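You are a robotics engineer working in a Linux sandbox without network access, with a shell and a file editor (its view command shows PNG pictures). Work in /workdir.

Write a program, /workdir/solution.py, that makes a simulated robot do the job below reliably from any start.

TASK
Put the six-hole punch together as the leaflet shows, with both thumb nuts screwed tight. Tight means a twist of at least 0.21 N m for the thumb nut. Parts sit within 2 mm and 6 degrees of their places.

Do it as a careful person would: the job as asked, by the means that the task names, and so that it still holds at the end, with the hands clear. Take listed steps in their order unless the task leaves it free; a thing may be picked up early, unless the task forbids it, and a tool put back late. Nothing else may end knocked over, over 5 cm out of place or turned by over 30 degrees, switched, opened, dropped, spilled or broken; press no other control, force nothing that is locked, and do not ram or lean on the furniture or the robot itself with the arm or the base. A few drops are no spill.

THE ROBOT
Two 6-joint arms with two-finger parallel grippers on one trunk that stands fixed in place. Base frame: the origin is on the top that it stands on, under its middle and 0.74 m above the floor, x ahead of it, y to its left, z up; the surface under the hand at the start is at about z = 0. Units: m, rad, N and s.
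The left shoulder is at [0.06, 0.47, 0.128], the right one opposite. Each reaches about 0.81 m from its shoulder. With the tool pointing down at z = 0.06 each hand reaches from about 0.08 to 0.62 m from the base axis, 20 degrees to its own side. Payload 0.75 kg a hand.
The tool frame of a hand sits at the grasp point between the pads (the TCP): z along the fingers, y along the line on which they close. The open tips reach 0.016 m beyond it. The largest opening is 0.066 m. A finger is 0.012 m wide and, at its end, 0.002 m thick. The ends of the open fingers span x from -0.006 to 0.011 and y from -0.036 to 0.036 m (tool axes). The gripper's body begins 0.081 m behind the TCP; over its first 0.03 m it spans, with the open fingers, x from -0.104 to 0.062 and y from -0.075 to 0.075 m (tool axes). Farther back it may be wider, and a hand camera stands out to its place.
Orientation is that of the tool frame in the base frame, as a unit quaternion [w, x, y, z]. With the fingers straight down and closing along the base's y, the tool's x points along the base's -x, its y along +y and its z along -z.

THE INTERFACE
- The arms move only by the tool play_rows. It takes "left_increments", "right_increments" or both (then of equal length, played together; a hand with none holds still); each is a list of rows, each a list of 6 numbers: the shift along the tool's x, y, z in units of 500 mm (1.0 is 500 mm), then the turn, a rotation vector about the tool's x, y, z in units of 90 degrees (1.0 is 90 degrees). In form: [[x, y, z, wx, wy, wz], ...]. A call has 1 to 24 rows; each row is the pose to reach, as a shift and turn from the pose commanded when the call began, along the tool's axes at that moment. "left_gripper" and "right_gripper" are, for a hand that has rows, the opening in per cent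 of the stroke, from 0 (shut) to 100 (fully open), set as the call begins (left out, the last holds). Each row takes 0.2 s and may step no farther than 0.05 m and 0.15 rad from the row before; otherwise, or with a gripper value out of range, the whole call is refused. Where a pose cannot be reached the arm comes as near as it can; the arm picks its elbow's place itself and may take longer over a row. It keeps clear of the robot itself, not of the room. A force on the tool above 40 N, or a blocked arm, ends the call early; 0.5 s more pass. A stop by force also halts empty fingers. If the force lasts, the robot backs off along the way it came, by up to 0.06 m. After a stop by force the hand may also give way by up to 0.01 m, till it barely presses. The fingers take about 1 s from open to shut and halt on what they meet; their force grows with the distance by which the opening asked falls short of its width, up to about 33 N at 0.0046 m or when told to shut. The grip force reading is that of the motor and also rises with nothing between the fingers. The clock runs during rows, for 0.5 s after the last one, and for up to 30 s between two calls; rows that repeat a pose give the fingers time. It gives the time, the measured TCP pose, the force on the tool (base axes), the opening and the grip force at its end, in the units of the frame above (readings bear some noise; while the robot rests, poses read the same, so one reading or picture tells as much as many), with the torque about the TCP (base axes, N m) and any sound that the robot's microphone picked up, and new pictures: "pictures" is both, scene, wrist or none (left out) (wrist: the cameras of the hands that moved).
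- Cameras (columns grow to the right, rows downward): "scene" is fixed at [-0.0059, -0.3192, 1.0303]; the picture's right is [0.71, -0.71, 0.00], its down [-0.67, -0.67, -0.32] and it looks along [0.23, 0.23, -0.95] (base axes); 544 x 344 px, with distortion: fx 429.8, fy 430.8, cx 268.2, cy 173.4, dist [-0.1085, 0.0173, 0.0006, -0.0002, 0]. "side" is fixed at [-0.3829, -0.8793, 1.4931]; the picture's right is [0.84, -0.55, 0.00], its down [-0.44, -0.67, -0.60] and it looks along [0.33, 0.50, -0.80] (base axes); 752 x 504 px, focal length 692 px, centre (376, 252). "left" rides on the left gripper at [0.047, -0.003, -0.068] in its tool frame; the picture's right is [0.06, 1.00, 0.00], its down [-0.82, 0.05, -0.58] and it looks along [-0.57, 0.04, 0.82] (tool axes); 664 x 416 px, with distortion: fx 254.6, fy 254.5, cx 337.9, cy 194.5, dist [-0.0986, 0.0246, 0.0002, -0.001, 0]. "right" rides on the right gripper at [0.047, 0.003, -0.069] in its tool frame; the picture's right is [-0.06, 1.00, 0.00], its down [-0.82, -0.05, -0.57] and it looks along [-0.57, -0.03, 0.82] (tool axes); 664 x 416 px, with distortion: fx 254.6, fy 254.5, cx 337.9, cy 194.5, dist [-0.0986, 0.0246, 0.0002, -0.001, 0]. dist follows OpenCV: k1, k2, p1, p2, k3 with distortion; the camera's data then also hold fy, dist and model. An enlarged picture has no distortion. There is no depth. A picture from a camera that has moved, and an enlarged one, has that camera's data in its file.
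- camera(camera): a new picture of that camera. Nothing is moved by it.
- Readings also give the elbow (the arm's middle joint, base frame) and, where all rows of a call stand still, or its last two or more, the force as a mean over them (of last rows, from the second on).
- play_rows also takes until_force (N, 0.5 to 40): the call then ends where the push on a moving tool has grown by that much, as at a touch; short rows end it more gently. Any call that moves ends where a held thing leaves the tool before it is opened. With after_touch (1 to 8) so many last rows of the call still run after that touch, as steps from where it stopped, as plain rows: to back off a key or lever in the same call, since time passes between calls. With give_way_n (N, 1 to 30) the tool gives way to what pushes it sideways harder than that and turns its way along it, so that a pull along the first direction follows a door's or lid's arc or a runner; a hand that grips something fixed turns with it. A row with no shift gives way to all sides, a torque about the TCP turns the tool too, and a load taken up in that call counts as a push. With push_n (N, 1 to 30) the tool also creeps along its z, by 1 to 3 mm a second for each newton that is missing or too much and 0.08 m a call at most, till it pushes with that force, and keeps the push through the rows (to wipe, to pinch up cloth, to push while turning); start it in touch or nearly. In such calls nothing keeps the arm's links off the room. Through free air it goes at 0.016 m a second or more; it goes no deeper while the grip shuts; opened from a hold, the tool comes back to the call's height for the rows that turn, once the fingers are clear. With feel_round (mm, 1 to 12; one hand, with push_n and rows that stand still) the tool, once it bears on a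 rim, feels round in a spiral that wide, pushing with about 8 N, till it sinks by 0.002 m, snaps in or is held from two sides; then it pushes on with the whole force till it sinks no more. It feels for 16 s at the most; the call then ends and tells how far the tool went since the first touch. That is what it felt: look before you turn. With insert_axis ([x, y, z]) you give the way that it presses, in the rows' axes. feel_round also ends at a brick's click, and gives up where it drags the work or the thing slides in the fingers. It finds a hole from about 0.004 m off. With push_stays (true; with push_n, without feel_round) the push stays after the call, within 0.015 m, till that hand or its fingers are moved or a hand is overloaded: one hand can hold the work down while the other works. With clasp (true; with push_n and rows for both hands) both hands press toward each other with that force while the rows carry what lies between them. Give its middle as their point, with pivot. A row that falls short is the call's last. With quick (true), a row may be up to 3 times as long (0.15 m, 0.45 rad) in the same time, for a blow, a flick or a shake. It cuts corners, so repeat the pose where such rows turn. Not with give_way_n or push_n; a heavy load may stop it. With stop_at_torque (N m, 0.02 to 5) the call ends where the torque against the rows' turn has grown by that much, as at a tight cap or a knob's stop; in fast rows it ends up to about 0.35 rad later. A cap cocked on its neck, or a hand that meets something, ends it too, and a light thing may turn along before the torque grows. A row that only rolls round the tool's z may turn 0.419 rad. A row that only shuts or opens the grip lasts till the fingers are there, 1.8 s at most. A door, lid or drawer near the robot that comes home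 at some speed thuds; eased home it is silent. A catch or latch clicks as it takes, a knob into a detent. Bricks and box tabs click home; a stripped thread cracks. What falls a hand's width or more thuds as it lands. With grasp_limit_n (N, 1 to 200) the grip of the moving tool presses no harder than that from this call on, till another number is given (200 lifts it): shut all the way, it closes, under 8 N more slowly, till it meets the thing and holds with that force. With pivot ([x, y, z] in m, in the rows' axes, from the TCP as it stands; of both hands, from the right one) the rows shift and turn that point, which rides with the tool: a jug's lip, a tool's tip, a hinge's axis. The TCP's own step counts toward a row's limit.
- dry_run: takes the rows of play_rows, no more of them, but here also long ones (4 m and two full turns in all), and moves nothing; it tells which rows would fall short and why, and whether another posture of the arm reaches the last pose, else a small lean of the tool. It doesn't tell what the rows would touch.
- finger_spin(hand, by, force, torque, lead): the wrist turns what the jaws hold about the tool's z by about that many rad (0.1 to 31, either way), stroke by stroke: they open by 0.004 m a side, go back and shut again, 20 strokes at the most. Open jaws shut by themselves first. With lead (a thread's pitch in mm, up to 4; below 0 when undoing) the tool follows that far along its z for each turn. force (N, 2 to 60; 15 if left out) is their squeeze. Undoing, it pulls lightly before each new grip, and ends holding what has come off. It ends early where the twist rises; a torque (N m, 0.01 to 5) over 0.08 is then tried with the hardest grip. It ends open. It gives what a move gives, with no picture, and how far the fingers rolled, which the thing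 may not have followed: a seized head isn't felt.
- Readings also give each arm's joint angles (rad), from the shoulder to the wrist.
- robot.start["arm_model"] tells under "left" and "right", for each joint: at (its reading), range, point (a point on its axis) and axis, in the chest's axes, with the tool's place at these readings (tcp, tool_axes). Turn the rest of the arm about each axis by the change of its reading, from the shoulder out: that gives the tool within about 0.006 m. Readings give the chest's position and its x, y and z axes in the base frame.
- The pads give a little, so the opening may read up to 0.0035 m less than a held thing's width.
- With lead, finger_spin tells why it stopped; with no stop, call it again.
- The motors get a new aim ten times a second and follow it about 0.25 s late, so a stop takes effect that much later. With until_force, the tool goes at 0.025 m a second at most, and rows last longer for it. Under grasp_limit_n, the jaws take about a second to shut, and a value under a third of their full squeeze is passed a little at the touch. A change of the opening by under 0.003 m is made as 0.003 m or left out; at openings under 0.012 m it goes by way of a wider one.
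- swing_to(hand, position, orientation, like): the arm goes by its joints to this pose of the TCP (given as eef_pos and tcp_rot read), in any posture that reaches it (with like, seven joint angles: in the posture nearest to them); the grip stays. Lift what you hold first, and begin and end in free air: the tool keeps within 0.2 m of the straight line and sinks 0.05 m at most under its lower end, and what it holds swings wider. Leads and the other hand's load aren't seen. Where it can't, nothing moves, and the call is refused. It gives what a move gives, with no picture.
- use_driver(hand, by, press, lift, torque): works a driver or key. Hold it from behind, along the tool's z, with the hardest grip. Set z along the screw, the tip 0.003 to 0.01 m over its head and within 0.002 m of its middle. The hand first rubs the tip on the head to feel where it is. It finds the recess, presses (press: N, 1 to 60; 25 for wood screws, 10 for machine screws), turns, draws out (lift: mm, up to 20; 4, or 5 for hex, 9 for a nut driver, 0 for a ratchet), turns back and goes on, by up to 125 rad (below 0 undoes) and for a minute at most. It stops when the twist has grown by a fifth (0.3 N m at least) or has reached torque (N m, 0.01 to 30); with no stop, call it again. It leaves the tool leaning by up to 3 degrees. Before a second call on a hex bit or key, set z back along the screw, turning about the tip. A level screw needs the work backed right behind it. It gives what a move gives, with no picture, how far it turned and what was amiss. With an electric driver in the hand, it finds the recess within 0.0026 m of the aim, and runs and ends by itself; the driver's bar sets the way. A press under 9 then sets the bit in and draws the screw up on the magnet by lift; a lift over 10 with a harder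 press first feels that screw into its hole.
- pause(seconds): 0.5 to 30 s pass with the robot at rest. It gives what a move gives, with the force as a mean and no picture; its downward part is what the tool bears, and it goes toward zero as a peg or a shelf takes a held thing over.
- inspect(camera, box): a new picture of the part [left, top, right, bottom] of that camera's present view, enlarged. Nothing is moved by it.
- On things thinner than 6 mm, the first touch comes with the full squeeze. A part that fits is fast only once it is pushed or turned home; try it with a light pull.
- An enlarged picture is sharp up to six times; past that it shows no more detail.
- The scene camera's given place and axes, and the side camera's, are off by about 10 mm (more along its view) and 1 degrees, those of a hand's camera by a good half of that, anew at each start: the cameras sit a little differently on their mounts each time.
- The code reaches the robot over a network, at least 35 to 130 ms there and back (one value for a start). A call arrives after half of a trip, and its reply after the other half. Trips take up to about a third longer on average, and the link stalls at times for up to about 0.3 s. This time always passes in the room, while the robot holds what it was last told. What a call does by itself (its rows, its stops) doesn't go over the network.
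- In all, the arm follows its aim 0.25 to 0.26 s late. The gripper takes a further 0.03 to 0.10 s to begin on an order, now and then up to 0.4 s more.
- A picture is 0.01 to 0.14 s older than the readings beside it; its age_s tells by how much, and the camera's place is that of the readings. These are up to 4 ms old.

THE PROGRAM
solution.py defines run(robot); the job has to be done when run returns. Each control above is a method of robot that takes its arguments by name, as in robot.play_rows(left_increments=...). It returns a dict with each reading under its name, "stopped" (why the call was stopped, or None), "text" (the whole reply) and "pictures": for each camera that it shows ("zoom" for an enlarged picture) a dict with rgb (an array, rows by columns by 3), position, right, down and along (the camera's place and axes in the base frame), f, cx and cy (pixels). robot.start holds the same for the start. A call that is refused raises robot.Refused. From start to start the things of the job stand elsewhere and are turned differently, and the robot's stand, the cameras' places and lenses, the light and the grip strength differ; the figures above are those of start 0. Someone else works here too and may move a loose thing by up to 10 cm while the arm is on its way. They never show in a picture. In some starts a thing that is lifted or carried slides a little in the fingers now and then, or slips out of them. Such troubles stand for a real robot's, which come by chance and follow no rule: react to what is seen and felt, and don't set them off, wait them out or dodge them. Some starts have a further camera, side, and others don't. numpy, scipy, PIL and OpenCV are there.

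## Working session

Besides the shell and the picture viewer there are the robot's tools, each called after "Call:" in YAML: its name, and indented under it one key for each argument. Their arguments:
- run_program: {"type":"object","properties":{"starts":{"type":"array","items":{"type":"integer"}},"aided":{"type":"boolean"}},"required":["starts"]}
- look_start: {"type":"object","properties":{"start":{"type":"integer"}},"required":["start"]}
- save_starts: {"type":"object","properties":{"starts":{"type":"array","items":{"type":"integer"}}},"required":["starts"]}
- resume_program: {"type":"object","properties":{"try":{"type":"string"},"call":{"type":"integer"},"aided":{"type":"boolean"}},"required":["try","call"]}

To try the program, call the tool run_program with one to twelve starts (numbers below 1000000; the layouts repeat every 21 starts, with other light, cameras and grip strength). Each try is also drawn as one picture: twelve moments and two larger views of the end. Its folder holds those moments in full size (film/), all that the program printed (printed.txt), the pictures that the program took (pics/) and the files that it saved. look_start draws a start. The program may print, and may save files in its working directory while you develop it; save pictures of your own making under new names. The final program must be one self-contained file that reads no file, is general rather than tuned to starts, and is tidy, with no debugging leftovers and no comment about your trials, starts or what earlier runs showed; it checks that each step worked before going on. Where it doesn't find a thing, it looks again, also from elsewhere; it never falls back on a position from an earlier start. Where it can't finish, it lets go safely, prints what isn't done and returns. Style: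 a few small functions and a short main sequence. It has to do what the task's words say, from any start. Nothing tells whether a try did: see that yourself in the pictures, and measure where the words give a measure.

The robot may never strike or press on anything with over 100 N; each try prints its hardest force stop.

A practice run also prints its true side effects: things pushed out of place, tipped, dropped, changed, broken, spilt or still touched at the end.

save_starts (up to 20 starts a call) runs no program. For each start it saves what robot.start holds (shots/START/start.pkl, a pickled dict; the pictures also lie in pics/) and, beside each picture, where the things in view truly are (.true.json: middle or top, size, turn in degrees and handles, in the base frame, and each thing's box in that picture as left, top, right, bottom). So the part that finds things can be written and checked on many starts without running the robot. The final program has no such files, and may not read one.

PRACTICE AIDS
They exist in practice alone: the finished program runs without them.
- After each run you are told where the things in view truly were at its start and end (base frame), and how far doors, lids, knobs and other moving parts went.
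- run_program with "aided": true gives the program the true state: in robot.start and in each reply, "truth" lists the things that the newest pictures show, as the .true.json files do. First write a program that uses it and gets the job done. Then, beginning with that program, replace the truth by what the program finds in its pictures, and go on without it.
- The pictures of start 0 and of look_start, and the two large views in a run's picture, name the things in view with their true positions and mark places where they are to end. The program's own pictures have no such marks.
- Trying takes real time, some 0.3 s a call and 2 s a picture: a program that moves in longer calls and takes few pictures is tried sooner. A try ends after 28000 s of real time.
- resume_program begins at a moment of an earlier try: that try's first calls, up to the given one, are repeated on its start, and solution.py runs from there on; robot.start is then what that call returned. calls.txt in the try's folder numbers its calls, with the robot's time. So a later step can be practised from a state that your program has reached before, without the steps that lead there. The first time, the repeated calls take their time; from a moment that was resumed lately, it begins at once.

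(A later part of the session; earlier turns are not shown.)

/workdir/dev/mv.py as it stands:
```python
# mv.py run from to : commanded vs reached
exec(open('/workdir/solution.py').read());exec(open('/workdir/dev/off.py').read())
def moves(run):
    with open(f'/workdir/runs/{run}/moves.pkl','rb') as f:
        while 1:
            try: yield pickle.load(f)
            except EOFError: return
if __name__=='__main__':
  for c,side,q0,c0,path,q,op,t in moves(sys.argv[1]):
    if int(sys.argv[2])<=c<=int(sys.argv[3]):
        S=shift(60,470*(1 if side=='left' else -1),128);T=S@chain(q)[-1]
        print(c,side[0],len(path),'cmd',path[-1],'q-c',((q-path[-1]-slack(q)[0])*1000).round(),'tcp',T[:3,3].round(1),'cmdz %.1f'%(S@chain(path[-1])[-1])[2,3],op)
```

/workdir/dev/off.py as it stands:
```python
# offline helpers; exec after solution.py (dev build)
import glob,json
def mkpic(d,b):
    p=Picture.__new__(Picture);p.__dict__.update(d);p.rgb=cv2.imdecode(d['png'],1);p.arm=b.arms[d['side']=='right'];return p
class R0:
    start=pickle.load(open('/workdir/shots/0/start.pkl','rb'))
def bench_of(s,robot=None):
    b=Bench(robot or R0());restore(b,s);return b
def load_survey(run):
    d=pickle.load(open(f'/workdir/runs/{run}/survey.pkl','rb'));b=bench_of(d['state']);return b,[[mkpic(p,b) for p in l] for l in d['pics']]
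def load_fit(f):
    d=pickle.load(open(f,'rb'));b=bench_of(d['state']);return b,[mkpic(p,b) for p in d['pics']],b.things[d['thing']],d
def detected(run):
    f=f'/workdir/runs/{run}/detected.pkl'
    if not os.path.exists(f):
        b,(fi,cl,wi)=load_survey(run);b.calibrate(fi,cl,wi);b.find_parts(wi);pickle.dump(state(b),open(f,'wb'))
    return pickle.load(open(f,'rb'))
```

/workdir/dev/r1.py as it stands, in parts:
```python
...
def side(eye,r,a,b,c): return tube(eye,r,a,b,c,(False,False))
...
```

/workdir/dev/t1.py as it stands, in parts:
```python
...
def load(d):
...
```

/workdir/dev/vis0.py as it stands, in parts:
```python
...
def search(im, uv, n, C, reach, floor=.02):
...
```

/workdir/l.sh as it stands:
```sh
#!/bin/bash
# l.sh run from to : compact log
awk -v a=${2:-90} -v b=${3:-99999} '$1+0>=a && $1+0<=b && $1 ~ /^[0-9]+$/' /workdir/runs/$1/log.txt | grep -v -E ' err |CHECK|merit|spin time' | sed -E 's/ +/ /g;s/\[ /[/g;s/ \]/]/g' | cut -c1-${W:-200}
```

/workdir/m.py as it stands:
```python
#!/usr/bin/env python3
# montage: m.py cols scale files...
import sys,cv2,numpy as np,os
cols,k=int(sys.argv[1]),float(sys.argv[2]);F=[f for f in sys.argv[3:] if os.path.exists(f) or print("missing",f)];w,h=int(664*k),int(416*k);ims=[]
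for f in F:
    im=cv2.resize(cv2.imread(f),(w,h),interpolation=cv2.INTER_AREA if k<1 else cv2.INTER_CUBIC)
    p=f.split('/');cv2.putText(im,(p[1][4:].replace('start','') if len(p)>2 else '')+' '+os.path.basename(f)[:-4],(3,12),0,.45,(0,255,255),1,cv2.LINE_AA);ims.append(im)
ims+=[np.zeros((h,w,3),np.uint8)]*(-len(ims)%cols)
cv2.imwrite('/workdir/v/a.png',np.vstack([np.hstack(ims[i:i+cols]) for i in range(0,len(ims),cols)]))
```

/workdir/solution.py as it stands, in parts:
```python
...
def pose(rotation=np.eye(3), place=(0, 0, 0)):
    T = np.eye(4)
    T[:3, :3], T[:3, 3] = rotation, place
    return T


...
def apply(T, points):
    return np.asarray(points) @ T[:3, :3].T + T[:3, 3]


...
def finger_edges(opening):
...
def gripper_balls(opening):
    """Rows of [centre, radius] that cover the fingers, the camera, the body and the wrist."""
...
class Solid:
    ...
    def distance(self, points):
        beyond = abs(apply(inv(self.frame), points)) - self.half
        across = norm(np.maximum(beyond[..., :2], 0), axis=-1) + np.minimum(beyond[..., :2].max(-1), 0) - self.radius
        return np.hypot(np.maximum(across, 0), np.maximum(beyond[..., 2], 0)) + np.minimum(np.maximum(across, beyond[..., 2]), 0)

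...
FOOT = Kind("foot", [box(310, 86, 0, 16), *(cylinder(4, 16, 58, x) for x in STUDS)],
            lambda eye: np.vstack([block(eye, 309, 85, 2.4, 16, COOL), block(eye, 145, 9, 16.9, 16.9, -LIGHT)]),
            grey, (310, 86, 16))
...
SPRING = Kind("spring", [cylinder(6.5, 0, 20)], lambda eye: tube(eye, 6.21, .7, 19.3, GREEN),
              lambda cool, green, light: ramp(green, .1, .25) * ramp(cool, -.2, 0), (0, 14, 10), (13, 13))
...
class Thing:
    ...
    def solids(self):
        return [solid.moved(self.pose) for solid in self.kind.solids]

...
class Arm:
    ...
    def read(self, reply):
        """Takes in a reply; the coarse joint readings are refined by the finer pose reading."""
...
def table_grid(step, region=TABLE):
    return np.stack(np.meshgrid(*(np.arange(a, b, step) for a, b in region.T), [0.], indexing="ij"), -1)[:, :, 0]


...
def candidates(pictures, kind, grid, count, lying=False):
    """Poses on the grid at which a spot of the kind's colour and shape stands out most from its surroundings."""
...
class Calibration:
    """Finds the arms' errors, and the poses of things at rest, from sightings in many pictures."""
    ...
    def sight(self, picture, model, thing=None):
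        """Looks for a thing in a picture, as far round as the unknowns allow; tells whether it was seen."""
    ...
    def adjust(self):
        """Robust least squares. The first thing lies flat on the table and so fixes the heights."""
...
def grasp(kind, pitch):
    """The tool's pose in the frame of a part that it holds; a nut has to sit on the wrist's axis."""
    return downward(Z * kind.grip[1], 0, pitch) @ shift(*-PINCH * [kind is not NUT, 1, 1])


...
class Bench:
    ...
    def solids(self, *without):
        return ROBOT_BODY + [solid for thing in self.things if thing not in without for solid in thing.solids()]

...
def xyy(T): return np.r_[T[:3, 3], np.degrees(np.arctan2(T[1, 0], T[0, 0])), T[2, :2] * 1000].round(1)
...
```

View /workdir/v/a.png

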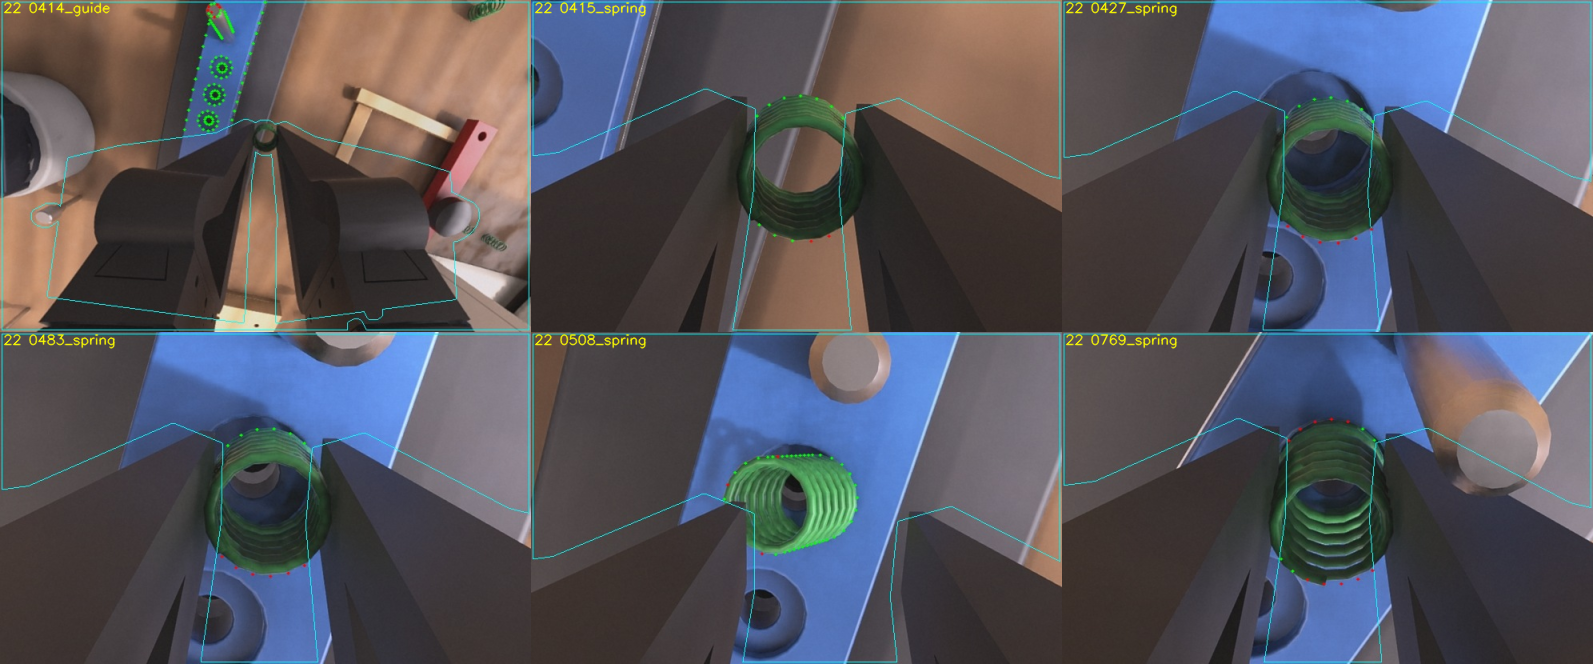

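```bash
cd /workdir && cat > dev/s14.py <<'E'
import sys,glob,re
for d in sorted(glob.glob('/workdir/runs/%s_start*'%sys.argv[1])):
    out={}; cur=None
    for l in open(d+'/log.txt'):
        if 'PLAN' in l or 'TIGHTEN' in l:
            w=l.split(); cur=None
            if 'PLAN' in l and 'None' not in l:
                cur=out.setdefault(w[2],[]); cur.append(('L' if 'left' in l else 'R')+re.search(r'pitch (-?\d)',l).group(1)+':')
        elif cur and '  at [' in l: cur[-1]+='.'
        elif cur and 'settle' in l: cur[-1]+=l.split()[2]
        elif cur and 'SETBACK' in l: cur[-1]+='X'
    print(d.split('_')[-1][5:],' | '.join(' '.join(v) for k,v in out.items() if k in (sys.argv[2:] or out)))
E
python3 dev/s14.py 015 spring pin press
```

```text
22 L2:77..7..7..6..7..X L2:22..7..3..1..1..7..1X L4:71 L1:01. L1:02.. L1:21. L-1:01. L1:10. L3:20. | R1:01.. R2:05......... R0:00.. R2:03.....X R-1:14.. R0:03.. | L0:77..
24 L1:72. L0:02. L0:13. L2:42. L1:32.. L4:X R0:03..1..2..3..4. | R1:11.. R0:12.. R1:13.. R0:06.. R0:24.. R0:04.. | L0:04..
25 L2:02. L0:22.. L0:01.. L0:12. L0:52. L0:24. | R1:23.. R0:12.. R0:01.. R2:01.. R-1:05.... R0:X R0:32.. | L0:27..
29 L2:02. L0:05. L1:53. L2:07.. L1:02. L3:73.XXX R1:XX R4:XX
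30 R2:04. L2:10. L0:10. L0:10. L0:27. L0:27. | R1:24.. R0:05.. R0:27.. R0:51.... R0:03.. R0:41... | R0:03..
31 L2:30. L0:12. L0:04. L0:04. L0:14. L3:24..3. | R1:05.. R0:00.. R0:03.. L3:51.. R2:01.. R2:04...... | L0:17..
32 L4:76 L2:31. L2:12..1. L0:13. L2:42.. L0:13.. L0:25. | R0:06.. R2:13.. R2:11...X R0:14... R0:02.. R0:07... | L1:31...
33 L2:21. L0:22. L0:21. L0:0X L2:01. L0:12. L0:02. R4:73 R2:16. | R2:10..........7......0.....4.....3.....1.....2X L1:X R4:74.. R0:15.. R0:16.. R2:03.. R-1:13.. R0:23.... | L0:31..
36 
38 L2:00. L0:06. L0:33. L2:16. L-1:03. L0:13. | R1:01.. R0:11.. R0:26.. R0:14.. R0:17.. R0:03.. | R0:24..
40 
56 L2:03..4. L0:31. L0:01. L-1:43. L0:11. L0:05. | R1:00.. R0:02.. R0:07.. R0:10.. R0:04.. R1:00.. | R1:14..
```

```bash
cd /workdir && W=120 ./l.sh 015_start22 906 943; W=120 ./l.sh 015_start22 962 988; grep -n "PLAN pin" runs/015_start3[23]/log.txt | cut -c1-130; grep SETB runs/015_start3[23]/log.txt | cut -c1-100
```

```text
 906 PLAN pin right pick [42.2 -65.7 1.1 -60.] pitch 20 to [164. -7. 31. 91.] open 26 0 3s 1
 909 fit pin q 0.71 [-0.1 -0.49 -1.21 -0.56 -0.26 -0.]
 911 settle 0 [-0.07 0.14 0.77] [2. 1. 1.]
 912 grip 0 12.4 30.9
 917 fit pin q 0.57 [-1.36 0.07 0.36 0.09 29.08 -0.]
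 917 fit pin q 0.61 [-1.05 0.5 0.34 10.59 21.21 0.01]
 917 fit guide bar q 0.75 [-0.17 1.69 -0.44 1.46 0.4 -13.9]
 924 settle 5 [-0.19 0.23 0.04] [-6. 1. 2.]
 926 at [1.2 0.2 11.9 0.1 -1.1 0.1] [-0.6, -4.2, -0.9]
 928 at [1.1 -0.6 11.4 0.1 7. -5.8] [0.9, 2.1, 1.4]
 930 at [0.9 -0.2 9.8 0. 5.3 -3.1] [0.0, 1.1, 0.8]
 932 at [0.2 0.3 8. 0.1 2.8 -1.9] [-2.2, -4.1, -1.6]
 933 at [2.3 0.1 7.5 0. 13.6 -3.1] [0.4, 1.9, 3.9]
 934 at [0.2 0. 6.6 0.2 5.1 -3.7] [0.6, -0.3, 2.4]
 935 at [0.6 -0.2 6.1 -0.1 8.2 -1.9] [2.2, 5.3, 7.6]
 937 at [0.9 1.5 4.3 0.1 5. -2.6] [1.1, 5.6, 5.0]
 939 at [-0.4 -0.5 2.1 -0.1 1.2 -2.7] [-0.2, 3.6, 7.7]
 940 grip 19 18.6 0.1
 942 fit pin q 0.59 [-0.19 0.32 -1.42 -56.79 -41.68 -0.]
 962 PLAN pin right pick [327.6 -126. 1.2 45.] pitch 20 to [162. 100. 31. -44.] open 26 0 2s 1
 964 fit pin q 0.71 [0.01 -0.24 -0.68 -0.33 -0.1 0.]
 966 settle 0 [0.26 -0.11 -0.2] [-2. 0. 2.]
 967 grip 0 12.7 31.1
 971 fit pin q 0.72 [0.39 -0.05 0.16 -2.56 -11.65 0.]
 971 fit guide bar q 0.56 [5.14 0.2 -0.1 -0.63 1.66 -0.23]
 976 settle 3 [0.35 -0.33 -0.08] [-7. 3. -2.]
 978 at [-3.3 0.9 8.8 0.2 -0.8 -1.7] [1.0, 0.9, -0.1]
 979 at [-2.3 1. 8.6 0.2 -10.9 13.9] [-1.5, -3.0, -0.1]
 980 at [0.3 2.3 8.8 0. -3.9 11.7] [1.0, 2.6, 1.1]
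 981 at [2. 2.1 3.6 -0.1 2.7 11.4] [0.4, -0.2, -1.4]
 983 at [0. 2.2 -0.2 -0.1 0.2 10.1] [1.4, 5.0, -3.5]
 984 grip 19 18.6 0.1
 986 fit pin q 0.7 [-2.41 2.53 0.37 -6.35 -16.4 0.]
 987 grip 19 18.6 0.0
 988 SETBACK the pin has not stayed in its place 
runs/015_start32/log.txt:414: 983 PLAN pin right pick [ 191.1 -376.2    0.5   45. ] pitch 0 to [153.  58.  31.  75.] open 26 0 7s 
runs/015_start32/log.txt:435:1008 PLAN pin right pick [ 281.5 -177.5    0.7  105. ] pitch 20 to [153. -68.  31.  75.] open 26 0 3s
runs/015_start32/log.txt:454:1030 PLAN pin right pick [  60.7 -130.9   -0.2 -150. ] pitch 20 to [153. -49.  31.  90.] open 26 0 3s
runs/015_start32/log.txt:485:1107 PLAN pin right pick [  83.1 -166.2   -0.3 -150. ] pitch 0 to [152. -31.  31.  90.] open 26 0 3s 
runs/015_start32/log.txt:506:1135 PLAN pin right pick [ 340.  -125.3    2.6  135. ] pitch 0 to [154.  40.  31.  74.] open 26 0 2s 
runs/015_start32/log.txt:523:1156 PLAN pin right pick [  33.1 -304.2    1.   105. ] pitch 0 to [152.  21.  31.  90.] open 26 0 2s 
runs/015_start33/log.txt:362: 600 PLAN pin right pick [ 299.9 -183.3    0.4   75. ] pitch 20 to [208. -18.  31.  45.] open 26 0 7s
runs/015_start33/log.txt:511: 821 PLAN pin left pick [209.8   4.2  36.4 -75.3] pitch 10 to [210. 110.  31. -90.] open 26 0 9s 3
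runs/015_start33/log.txt:528: 890 PLAN pin right pick [ 304.6 -187.2    3.8 -148.3] pitch 45 to [209. -17.  31. 135.] open 26 0 1s
runs/015_start33/log.txt:553: 920 PLAN pin right pick [ 266.2 -352.6    3.    30. ] pitch 0 to [209.   2.  31.  75.] open 26 0 2s 
runs/015_start33/log.txt:574: 945 PLAN pin right pick [ 343.3 -280.4    0.1   90. ] pitch 0 to [209.  21.  31.  75.] open 26 0 1s 
runs/015_start33/log.txt:596: 970 PLAN pin right pick [ 376.7 -213.1    0.2  120. ] pitch 20 to [ 210.  110.   31. -135.] open 26 
runs/015_start33/log.txt:614: 992 PLAN pin right pick [ 122.8 -161.     5.9   75. ] pitch -10 to [210.  91.  31.  60.] open 26 0 2
runs/015_start33/log.txt:633:1016 PLAN pin right pick [ 149.5 -279.3    0.4   75. ] pitch 0 to [210.  72.  31.  90.] open 26 0 1s 
runs/015_start32/log.txt:  90 SETBACK the foot does not show clearly 
runs/015_start32/log.txt: 180 SETBACK the foot does not show clearly 
runs/015_start32/log.txt: 270 SETBACK the foot does not show clearly 
runs/015_start32/log.txt: 359 SETBACK the foot does not show clearly 
runs/015_start32/log.txt:1055 SETBACK the pin has not stayed in its place 
runs/015_start33/log.txt: 484 SETBACK the left arm was stopped in row 6 (left hand): the held thing 
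runs/015_start33/log.txt: 716 SETBACK the pin does not go in 
runs/015_start33/log.txt: 825 SETBACK the pin is not where it was 
```

```bash
cd /workdir && W=120 ./l.sh 015_start32 1030 1056;  W=120 ./l.sh 015_start33 600 650; ./m.py 3 0.8 runs/015_start22/fits/{0916_guide,0917_pin,0942_pin,0970_guide,0986_pin}.jpg runs/015_start33/fits/06{0[5-9],1[0-2]}_{guide,pin}.jpg runs/015_start32/fits/10[345]?_guide.jpg runs/015_start32/fits/105?_pin.jpg 2>/dev/null
```

```text
1030 PLAN pin right pick [60.7 -130.9 -0.2 -150.] pitch 20 to [153. -49. 31. 90.] open 26 0 3s 1
1033 fit pin q 0.69 [-0.17 0.31 0.08 -0.21 -0.5 -0.]
1036 settle 1 [-0.3 0.7 -0.93] [-0. 9. -8.]
1037 grip 0 12.5 32.7
1042 fit pin q 0.74 [-0.32 0.04 0.25 1.25 11.34 0.]
1042 fit guide bar q 0.76 [0.13 1.05 -0.32 2.22 0.69 -9.29]
1045 settle 1 [0.34 -0.38 0.01] [-9. 5. -1.]
1047 at [0.1 -0.3 11.8 0. -10.1 5.3] [0.0, 1.3, 7.0]
1049 at [0.1 0.8 8.3 0.2 1.4 -1.5] [0.2, -0.2, -0.7]
1050 at [0.2 0.9 1.8 0. -1.2 2.5] [0.2, 2.3, 5.0]
1051 grip 19 19.5 0.0
1053 fit pin q 0.7 [-2.27 1.96 1.3 30. 60.45 0.]
1054 grip 19 19.5 0.1
1055 SETBACK the pin has not stayed in its place 
 600 PLAN pin right pick [299.9 -183.3 0.4 75.] pitch 20 to [208. -18. 31. 45.] open 26 0 7s 2
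 602 fit pin q 0.65 [-0.13 -0.25 -0.08 -0.27 -0.8 0.]
 605 settle 1 [-0.57 -0.27 -0.28] [6. -2. 1.]
 606 grip 0 12.5 33.2
 611 fit pin q 0.65 [1.76 0.11 0.11 2.93 -40.79 0.]
 611 fit guide bar q 0.88 [0.05 0.18 0.63 2.09 0. 1.85]
 613 settle 0 [0.31 -0.27 0.01] [-5. 1. 0.]
 615 at [0.9 -0.3 10.3 0.1 -3. -3.] [-0.2, 0.4, 1.5]
 617 at [0.2 0.2 11.8 0.2 5.7 1.2] [-2.4, -6.1, -1.7]
 619 at [0.4 0.2 10. 0.1 2.7 4.1] [-0.5, -0.9, 0.3]
 621 at [0.2 -1.1 9.3 0.2 4.2 -0.9] [0.8, 0.9, 3.0]
 623 at [0.9 0.2 8.1 0.1 5.9 4.1] [2.3, 4.0, 4.1]
 624 at [1.6 0.6 7.8 0. 13.5 7.] [3.4, 5.4, 10.9]
 625 at [1. 0.5 7.8 0.1 9.7 4.] [-0.5, -1.5, 2.8]
 626 at [1.4 0.5 7.1 -0.1 11.6 7.9] [-0.7, 0.4, 4.4]
 627 at [0.9 0.3 6.5 0.1 11.6 3.] [-0.9, -1.1, 1.5]
 628 at [1.7 -1.2 5.7 -0.1 11.4 2.3] [-2.4, -8.3, 0.0]
 632 fit pin q 0.48 [1.77 -0.26 3.79 2.73 -12.25 -0.]
 632 fit pin q 0.51 [2.05 -0.33 4.02 1. -21.18 0.]
 632 fit guide bar q 0.88 [-0.41 -0.23 0.36 2.32 0.49 0.05]
 641 settle 7 [0.83 0.16 -0.] [0. -11. 7.]
 643 at [1.3 -0.4 8.7 0.4 7.8 -7.7] [-0.2, -3.1, -0.4]
 644 at [2. 0. 8.4 -0.3 14. 11.1] [3.0, 6.5, 11.1]
 645 at [1. -0.1 8.4 0.1 9.9 0.5] [-1.9, -4.5, -0.4]
 646 at [1.7 -0.2 7.4 -0.2 11.4 8.7] [-0.6, -3.6, -0.9]
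 647 at [-0.8 -0.7 6.5 0.2 3. -4.4] [-1.4, -3.5, 3.0]
 648 at [-0.1 0. 3.6 0.1 4.6 2.9] [-2.6, -5.5, -1.1]
missing runs/015_start33/fits/060[5-9]_guide.jpg
missing runs/015_start33/fits/060[5-9]_pin.jpg
```

View /workdir/v/a.png

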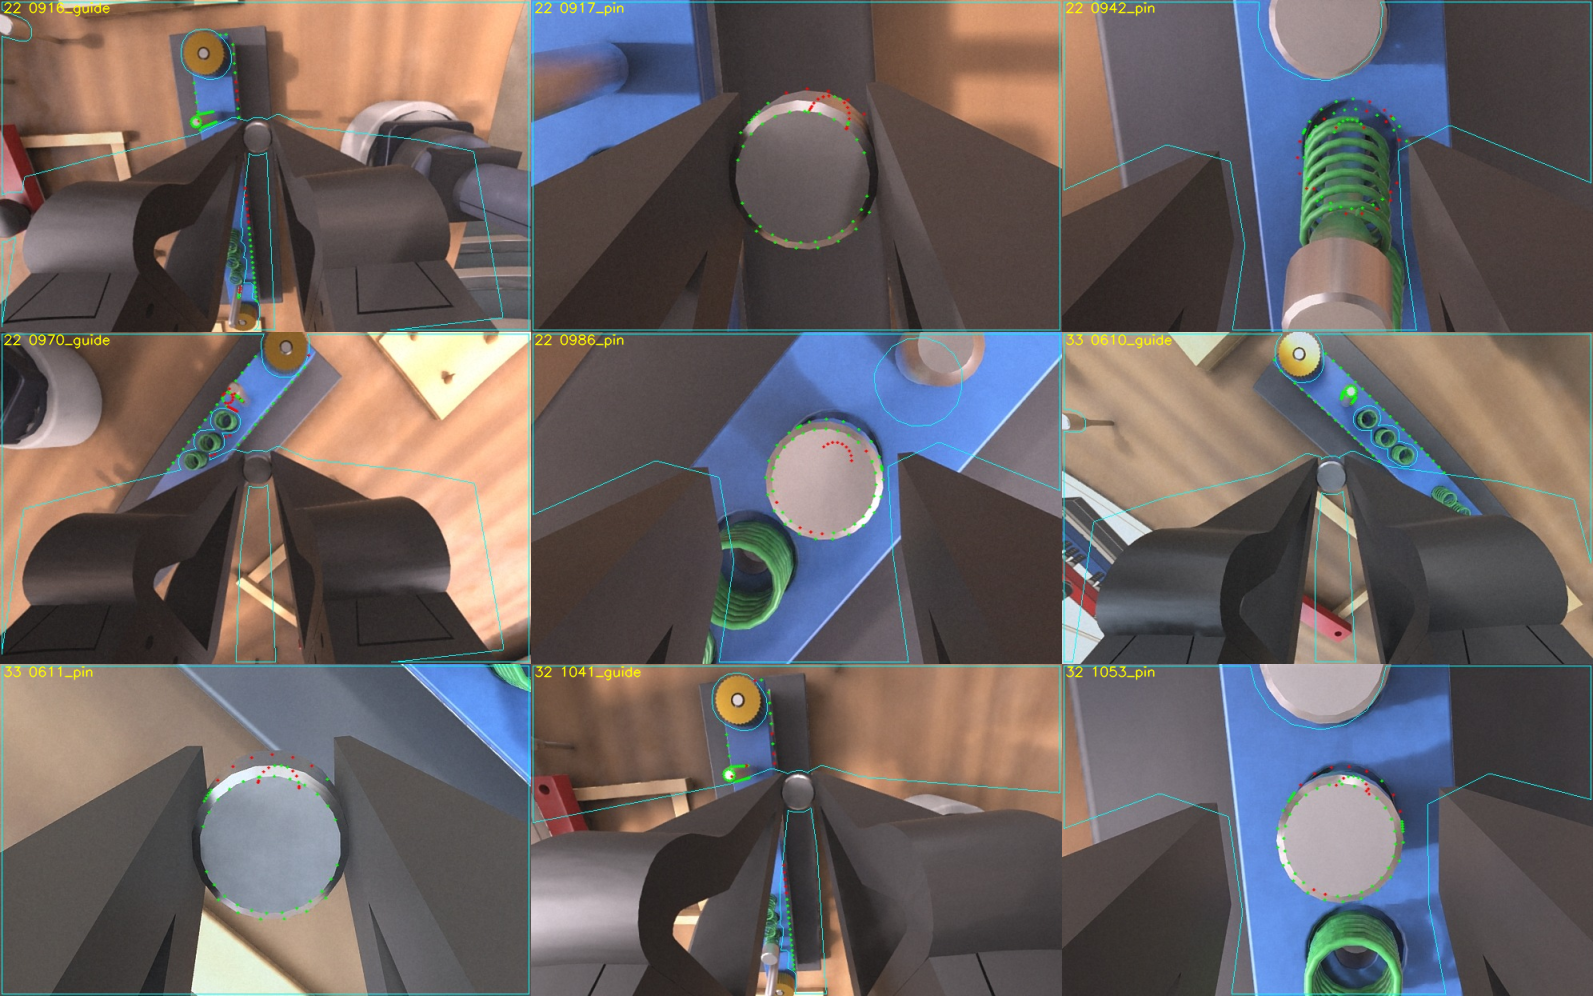

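```bash
cd /workdir && W=120 ./l.sh 015_start29 525 556; grep -E "PLAN|SETB|nut|thumb" runs/015_start40/log.txt | awk '$1>=195 && $1<640' | grep -v "fit foot" | sed -E 's/ +/ /g' | cut -c1-130; ./m.py 3 0.8 runs/015_start29/fits/05{4,5}?_spring.jpg runs/015_start24/fits/07{1,2}?_pin.jpg  runs/015_start24/fits/0550_spring.jpg 2>&1 | tail -1
```

```text
 525 PLAN spring left pick [519.5 -7.6 1.1 105.] pitch 30 to [202. -74. 41. 76.] open 25 0 1s 1
 528 fit spring q 0.7459467 [0.28 1.25 0.08 0.22 -0.74 -0.]
 537 settle 7 [-0.08 -0.04 0.03] [-0. -5. -6.]
 538 grip 0 11.2 24.4
 543 fit spring q 0.6310336 [-0.8 0.11 0.12 -0.84 -19. 0.]
 543 fit guide bar q 0.76 [-0.22 -1.02 -0.71 -1.18 0.2 -9.14]
 548 settle 3 [0.24 0.12 -0.02] [-2. -12. -13.]
 551 fit spring q 0.6213912 [0.05 0.07 0.1 0.39 -4.15 -0.]
 551 at [0.8 -0.1 12. -1.1 7.9 -10.1] [-0.3, 1.0, 1.0]
 552 grip 18 18.2 0.1
 554 fit spring q 0.7724908 [0.75 -1.83 2.88 -311.14 -93.25 -0.]
 555 grip 18 18.2 0.1
 556 SETBACK the spring has not stayed in its place 
 216 PLAN thumb nut left pick [430.5 82.2 -0.8 -45. ] pitch 0 to [212. 69. 51. -61.] open 40 0 7s 2
 218 fit thumb nut q 0.84 [ 0.94 0.01 -1.29 -0.03 0.13 -0. ]
 224 fit thumb nut q 0.81 [ 0.12 -0.03 0.35 -0.08 18.18 -0. ]
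 232 fit thumb nut q 0.89 [-0.36 0.38 -0.15 -0.02 13.07 -0. ]
 235 fit thumb nut q 0.89 [-0.08 0.36 -0.73 -0.38 1.02 0. ]
 235 nut [-126.1 0.4 50.3 -0. -1. -0.4]
 251 fit thumb nut q 0.83 [-0.57 0.26 -2.25 -0.54 -0.42 0. ]
 251 nut [-126.6 0.3 48. 0. 0.4 -0.5]
 266 fit thumb nut q 0.8 [-0.48 0.3 -2.27 -0.56 0.28 0. ]
 266 nut [-126.5 0.3 45.7 -0. -0.3 -0.6]
 282 fit thumb nut q 0.81 [-0.39 0.24 -0.9 -0.49 0.61 0. ]
 282 nut [-126.4 0.2 44.9 -0. -0.6 -0.5]
 312 fit thumb nut q 0.76 [ 0.21 0.34 -1.87 -0.5 1.09 -0. ]
 312 nut [-125.8 0.3 43. -0. -1.1 -0.5]
 319 PLAN thumb nut right pick [ 169.9 -387. -0.6 30. ] pitch 30 to [ 208. -182. 51. 89.] open 40 0 6s 4
 321 fit thumb nut q 0.4 [-2.51 -3.43 0.06 0.02 -0.02 0. ]
 323 SETBACK the thumb nut is not where it was 
 391 thumb nut [212 70 43]F88 [ 168 -386 1]43
 394 PLAN thumb nut right pick [ 168.5 -386.1 1.1 45. ] pitch 10 to [ 209. -182. 51. 59.] open 40 0 5s 2
 396 fit thumb nut q 0.49 [-1.77 -4.44 -0.57 -0.06 -0.09 0. ]
 402 fit thumb nut q 0.45 [ 0.49 0.2 2.15 -0.29 -32.14 -0. ]
 402 fit thumb nut q 0.54 [ 2.81 0.16 4.54 -0.09 -221.36 0. ]
 408 SETBACK the thumb nut is not in the fingers 
 478 thumb nut [212 70 43]F88 [ 220 -223 3]35
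 480 PLAN thumb nut right pick [ 220.2 -223.3 2.9 90. ] pitch 0 to [ 208. -182. 51. -1.] open 40 0 2s 1
 482 fit thumb nut q 0.45 [ 4.3 0.61 0.19 -0.19 0.04 0. ]
 489 fit thumb nut q 0.51 [-2.14 0.79 -2.89 -0.26 1.59 -0. ]
 489 fit thumb nut q 0.49 [ 2.02 0.68 -7.61 -0.62 -116.06 0. ]
 501 fit thumb nut q 0.42 [ 0.99 -0.22 0.22 -0.19 30.44 0. ]
 501 fit thumb nut q 0.54 [ -0.5 -0.44 6.66 -0.47 307.64 -0.04]
 519 fit thumb nut q 0.5 [ 3.74 -0.92 1.58 1.06 63.95 -0. ]
 519 fit thumb nut q 0.51 [ -2.24 -0.18 8.11 -1.19 284.43 0.05]
 542 fit thumb nut q 0.35 [ -1.2 -0.32 -2.41 -41.34 10.48 -0.01]
 545 fit thumb nut q 0.31 [-1.8 0.12 -6.71 0. -1.72 0. ]
 545 nut [ 127.8 -0.1 44.3 -180. 1.7 0. ]
 547 SETBACK a thumb nut is not on its stud 
 609 thumb nut [212 70 43]F88
 610 SETBACK no thumb nut is to be seen 
missing runs/015_start24/fits/0550_spring.jpg
```

```bash
cd /workdir && ./m.py 3 0.8 runs/015_start40/fits/{0321,0396,0402,0482,0489}_thumb.jpg runs/015_start29/fits/{0542_guide,0551_spring,0554_spring}.jpg $(ls runs/015_start24/fits/072[0-5]_pin.jpg | tail -1); grep -E "^ *(9|10)[0-9] +(pin block|thumb)" runs/015_start40/log.txt
```

```text
 106   thumb nut [430  82  -1]88 [ 170 -387   -1]47
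 106   pin block [ 220 -312    0    0]97
```

View /workdir/v/a.png

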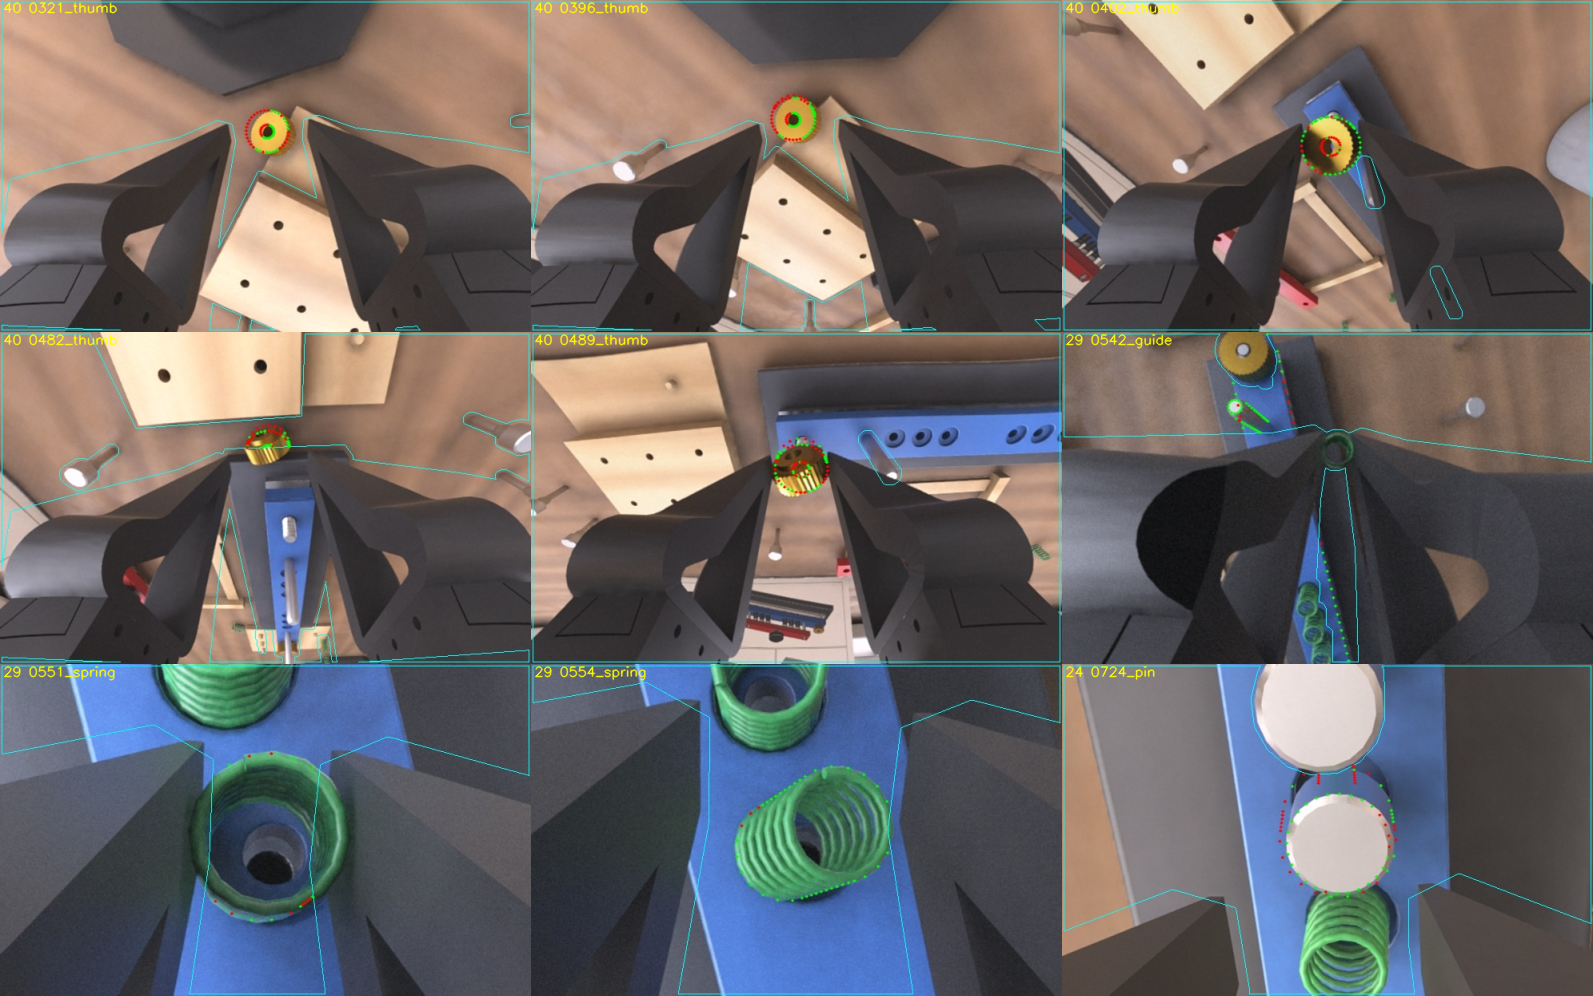

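```bash
cd /workdir && export OMP_NUM_THREADS=1; awk '$1>=547 && $1<=555' runs/015_start24/log.txt | cut -c1-150; grep -E "^ *[0-9]+ +peg" runs/015_start24/log.txt; cat > dev/s15.py <<'E'
exec(open('/workdir/solution.py').read());exec(open('/workdir/dev/off.py').read())
d=pickle.load(open('/workdir/runs/015_start24/state_%s.pkl'%sorted(x[-8:-4] for x in glob.glob('/workdir/runs/015_start24/state_*') if int(x[-8:-4])<548)[-1],'rb'))
f=sorted(glob.glob('/workdir/runs/015_start24/fits/05[45]*_spring.pkl'))[-1];print(f)
b,P,t,d=load_fit(f);t.pose=d['pose'];print(xyy(t.pose),t.middle,apply(t.pose,Z*13))
T=t.pose@grasp(SPRING,np.radians(45));B=gripper_balls(25);pts=apply(T,B[:,:3])
for th in b.things:
    for s in th.solids():
        g=s.distance(pts)-B[:,3]
        if g.min()<6 and th is not t: print(th.kind.name,s.half,s.frame[:3,3],g.min(),B[g.argmin()],pts[g.argmin()])
print('tool',T[:3,3],T[:3,2])
E
python3 dev/s15.py; python3 dev/mv.py 015_start24 548 554 | cut -c1-150;  ./m.py 2 1 $(ls runs/015_start24/fits/05[45]*_spring.jpg | tail -1) $(ls runs/015_start24/pics/* | grep png | awk -F/ '{split($4,a,"_"); if (a[1]+0>=555 && a[1]+0<=562) print}' | head -1)
```

```text
 547 PLAN spring left pick [132.1 219.9  11.8 179.9] pitch 45 to [315. 280.   0. -30.] open 25 0 1s 1
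 549   fit spring q 0.7219644 [ 0.1  -0.75 -1.11 19.87  4.23 -0.  ]
 551     err [ 2.35  0.88 -3.61  0.61 -0.5   0.14]
 552     err [ 2.37  0.86 -3.48  0.21 -0.59  0.55]
 553     err [ 2.38  0.87 -3.48  0.03 -0.59  0.75]
 554   grip 18 18.5 0.6
 555 SETBACK the left hand is blocked 
 103   peg board [152 251  -1   1]68
 605   peg board [152 248   1   1]74
/workdir/runs/015_start24/fits/0549_spring.pkl
[ 133.2  219.1   11.5    5.5 1000.    -0. ] [123.21 218.97  11.48] [120.21 218.92  11.48]
peg board [75. 70.  3.] [151.54 251.29   1.82] 0.8899837749922482 [  8.   -15.82  13.     0.12] [117.65 203.06   5.83]
tool [113.85 218.82  20.68] [ 0.71  0.01 -0.71]
548 l 23 cmd [-1.91  0.03  2.4   0.83  1.17 -2.35] q-c [-1. -5. -5. -9.  0.  3.] tcp [112.8 217.5  56.6] cmdz 59.1 25.2
550 l 6 cmd [-1.9   0.1   2.4   0.85  1.13 -2.4 ] q-c [ -0. -11.  -0.  -8.  -5.   1.] tcp [114.2 216.5  38.4] cmdz 40.8 25.2
551 l 6 cmd [-1.9   0.14  2.41  0.87  1.09 -2.45] q-c [ -4. -18.   0.  -7.   2.   7.] tcp [113.8 216.2  26.7] cmdz 26.7 25.5
552 l 5 cmd [-1.9   0.13  2.41  0.86  1.09 -2.44] q-c [-4. -8. -1. -2.  2.  9.] tcp [113.8 216.2  26.6] cmdz 28.3 25.2
553 l 5 cmd [-1.9   0.13  2.41  0.86  1.09 -2.43] q-c [-5. -7. -1. -1.  3.  5.] tcp [113.8 216.2  26.6] cmdz 28.3 25.2
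554 l 4 cmd [-1.9   0.13  2.41  0.86  1.09 -2.43] q-c [-3. -7. -2. -3.  4.  2.] tcp [114.1 216.5  26.6] cmdz 28.3 18.5
```

```bash
cd /workdir && export OMP_NUM_THREADS=1; cat > dev/s16.py <<'E'
exec(open('/workdir/solution.py').read());exec(open('/workdir/dev/off.py').read())
for run in sys.argv[1:]:
    b,(fi,cl,wi)=load_survey(run)
    for a in b.arms: a.errors=np.zeros(18)
    c=Calibration(b.arms,candidates(cl,FOOT,table_grid(4),1));s='%s %s '%(run,xyy(c.poses[0])[:4])
    for p in fi: s+='f' if c.sight(p,lambda eye: finger_edges(p.opening)) else '-';c.adjust()
    for p in cl:
        s+=p.arm.side[0] if c.sight(p,FOOT.edges,0) else '-';c.adjust()
    print(s,xyy(c.poses[0])[:4])
E
(python3 dev/s16.py 014_start11 015_start32 015_start24 015_start25 > v/o0 & python3 dev/s16.py 015_start22 015_start33 015_start29 015_start30 > v/o1; wait); cat v/o0 v/o1; ls runs/015_start32/pics | head -70 | tail -30 | tr '\n' ' '
```

```text
014_start11 [154.   4.   0.  80.] ffffffllllllllrrrr-rrr [151.2  -4.5   0.   90.3]
015_start32 [150.    4.    0.   78.2] ffffffllll-lllrrrr-rrr [151.1  -4.5   0.   90.1]
015_start24 [138.   -8.    0.   81.9] ffffffllll-lllrrrr-rrr [127.1 -13.8  -0.   85.1]
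015_start25 [146.   68.    0.   78.2] ffffffllll-lllr-r--rrr [132.7  61.6  -0.   82.5]
015_start22 [174.   40.    0.   81.9] ffffffllllllllrrrr-rrr [161.4  37.4   0.   91.2]
015_start33 [206.   40.    0.   85.6] ffffffllllllllrrrrrrrr [209.8  46.3   0.   89.5]
015_start29 [198. -56.   0. -90.] ffffffllllllllrrrrrrrr [203.3 -48.1   0.  -89.2]
015_start30 [194. -52.   0. -90.] ffffffllllllllrrrrrrrr [199.1 -34.8   0.  -91. ]
034_zoom.json 034_zoom.png 038_left.json 038_left.png 040_left.json 040_left.png 043_left.json 043_left.png 045_left.json 045_left.png 048_left.json 048_left.png 050_left.json 050_left.png 053_left.json 053_left.png 055_left.json 055_left.png 059_zoom.json 059_zoom.png 062_zoom.json 062_zoom.png 064_zoom.json 064_zoom.png 067_zoom.json 067_zoom.png 068_zoom.json 068_zoom.png 070_zoom.json 070_zoom.png 
```

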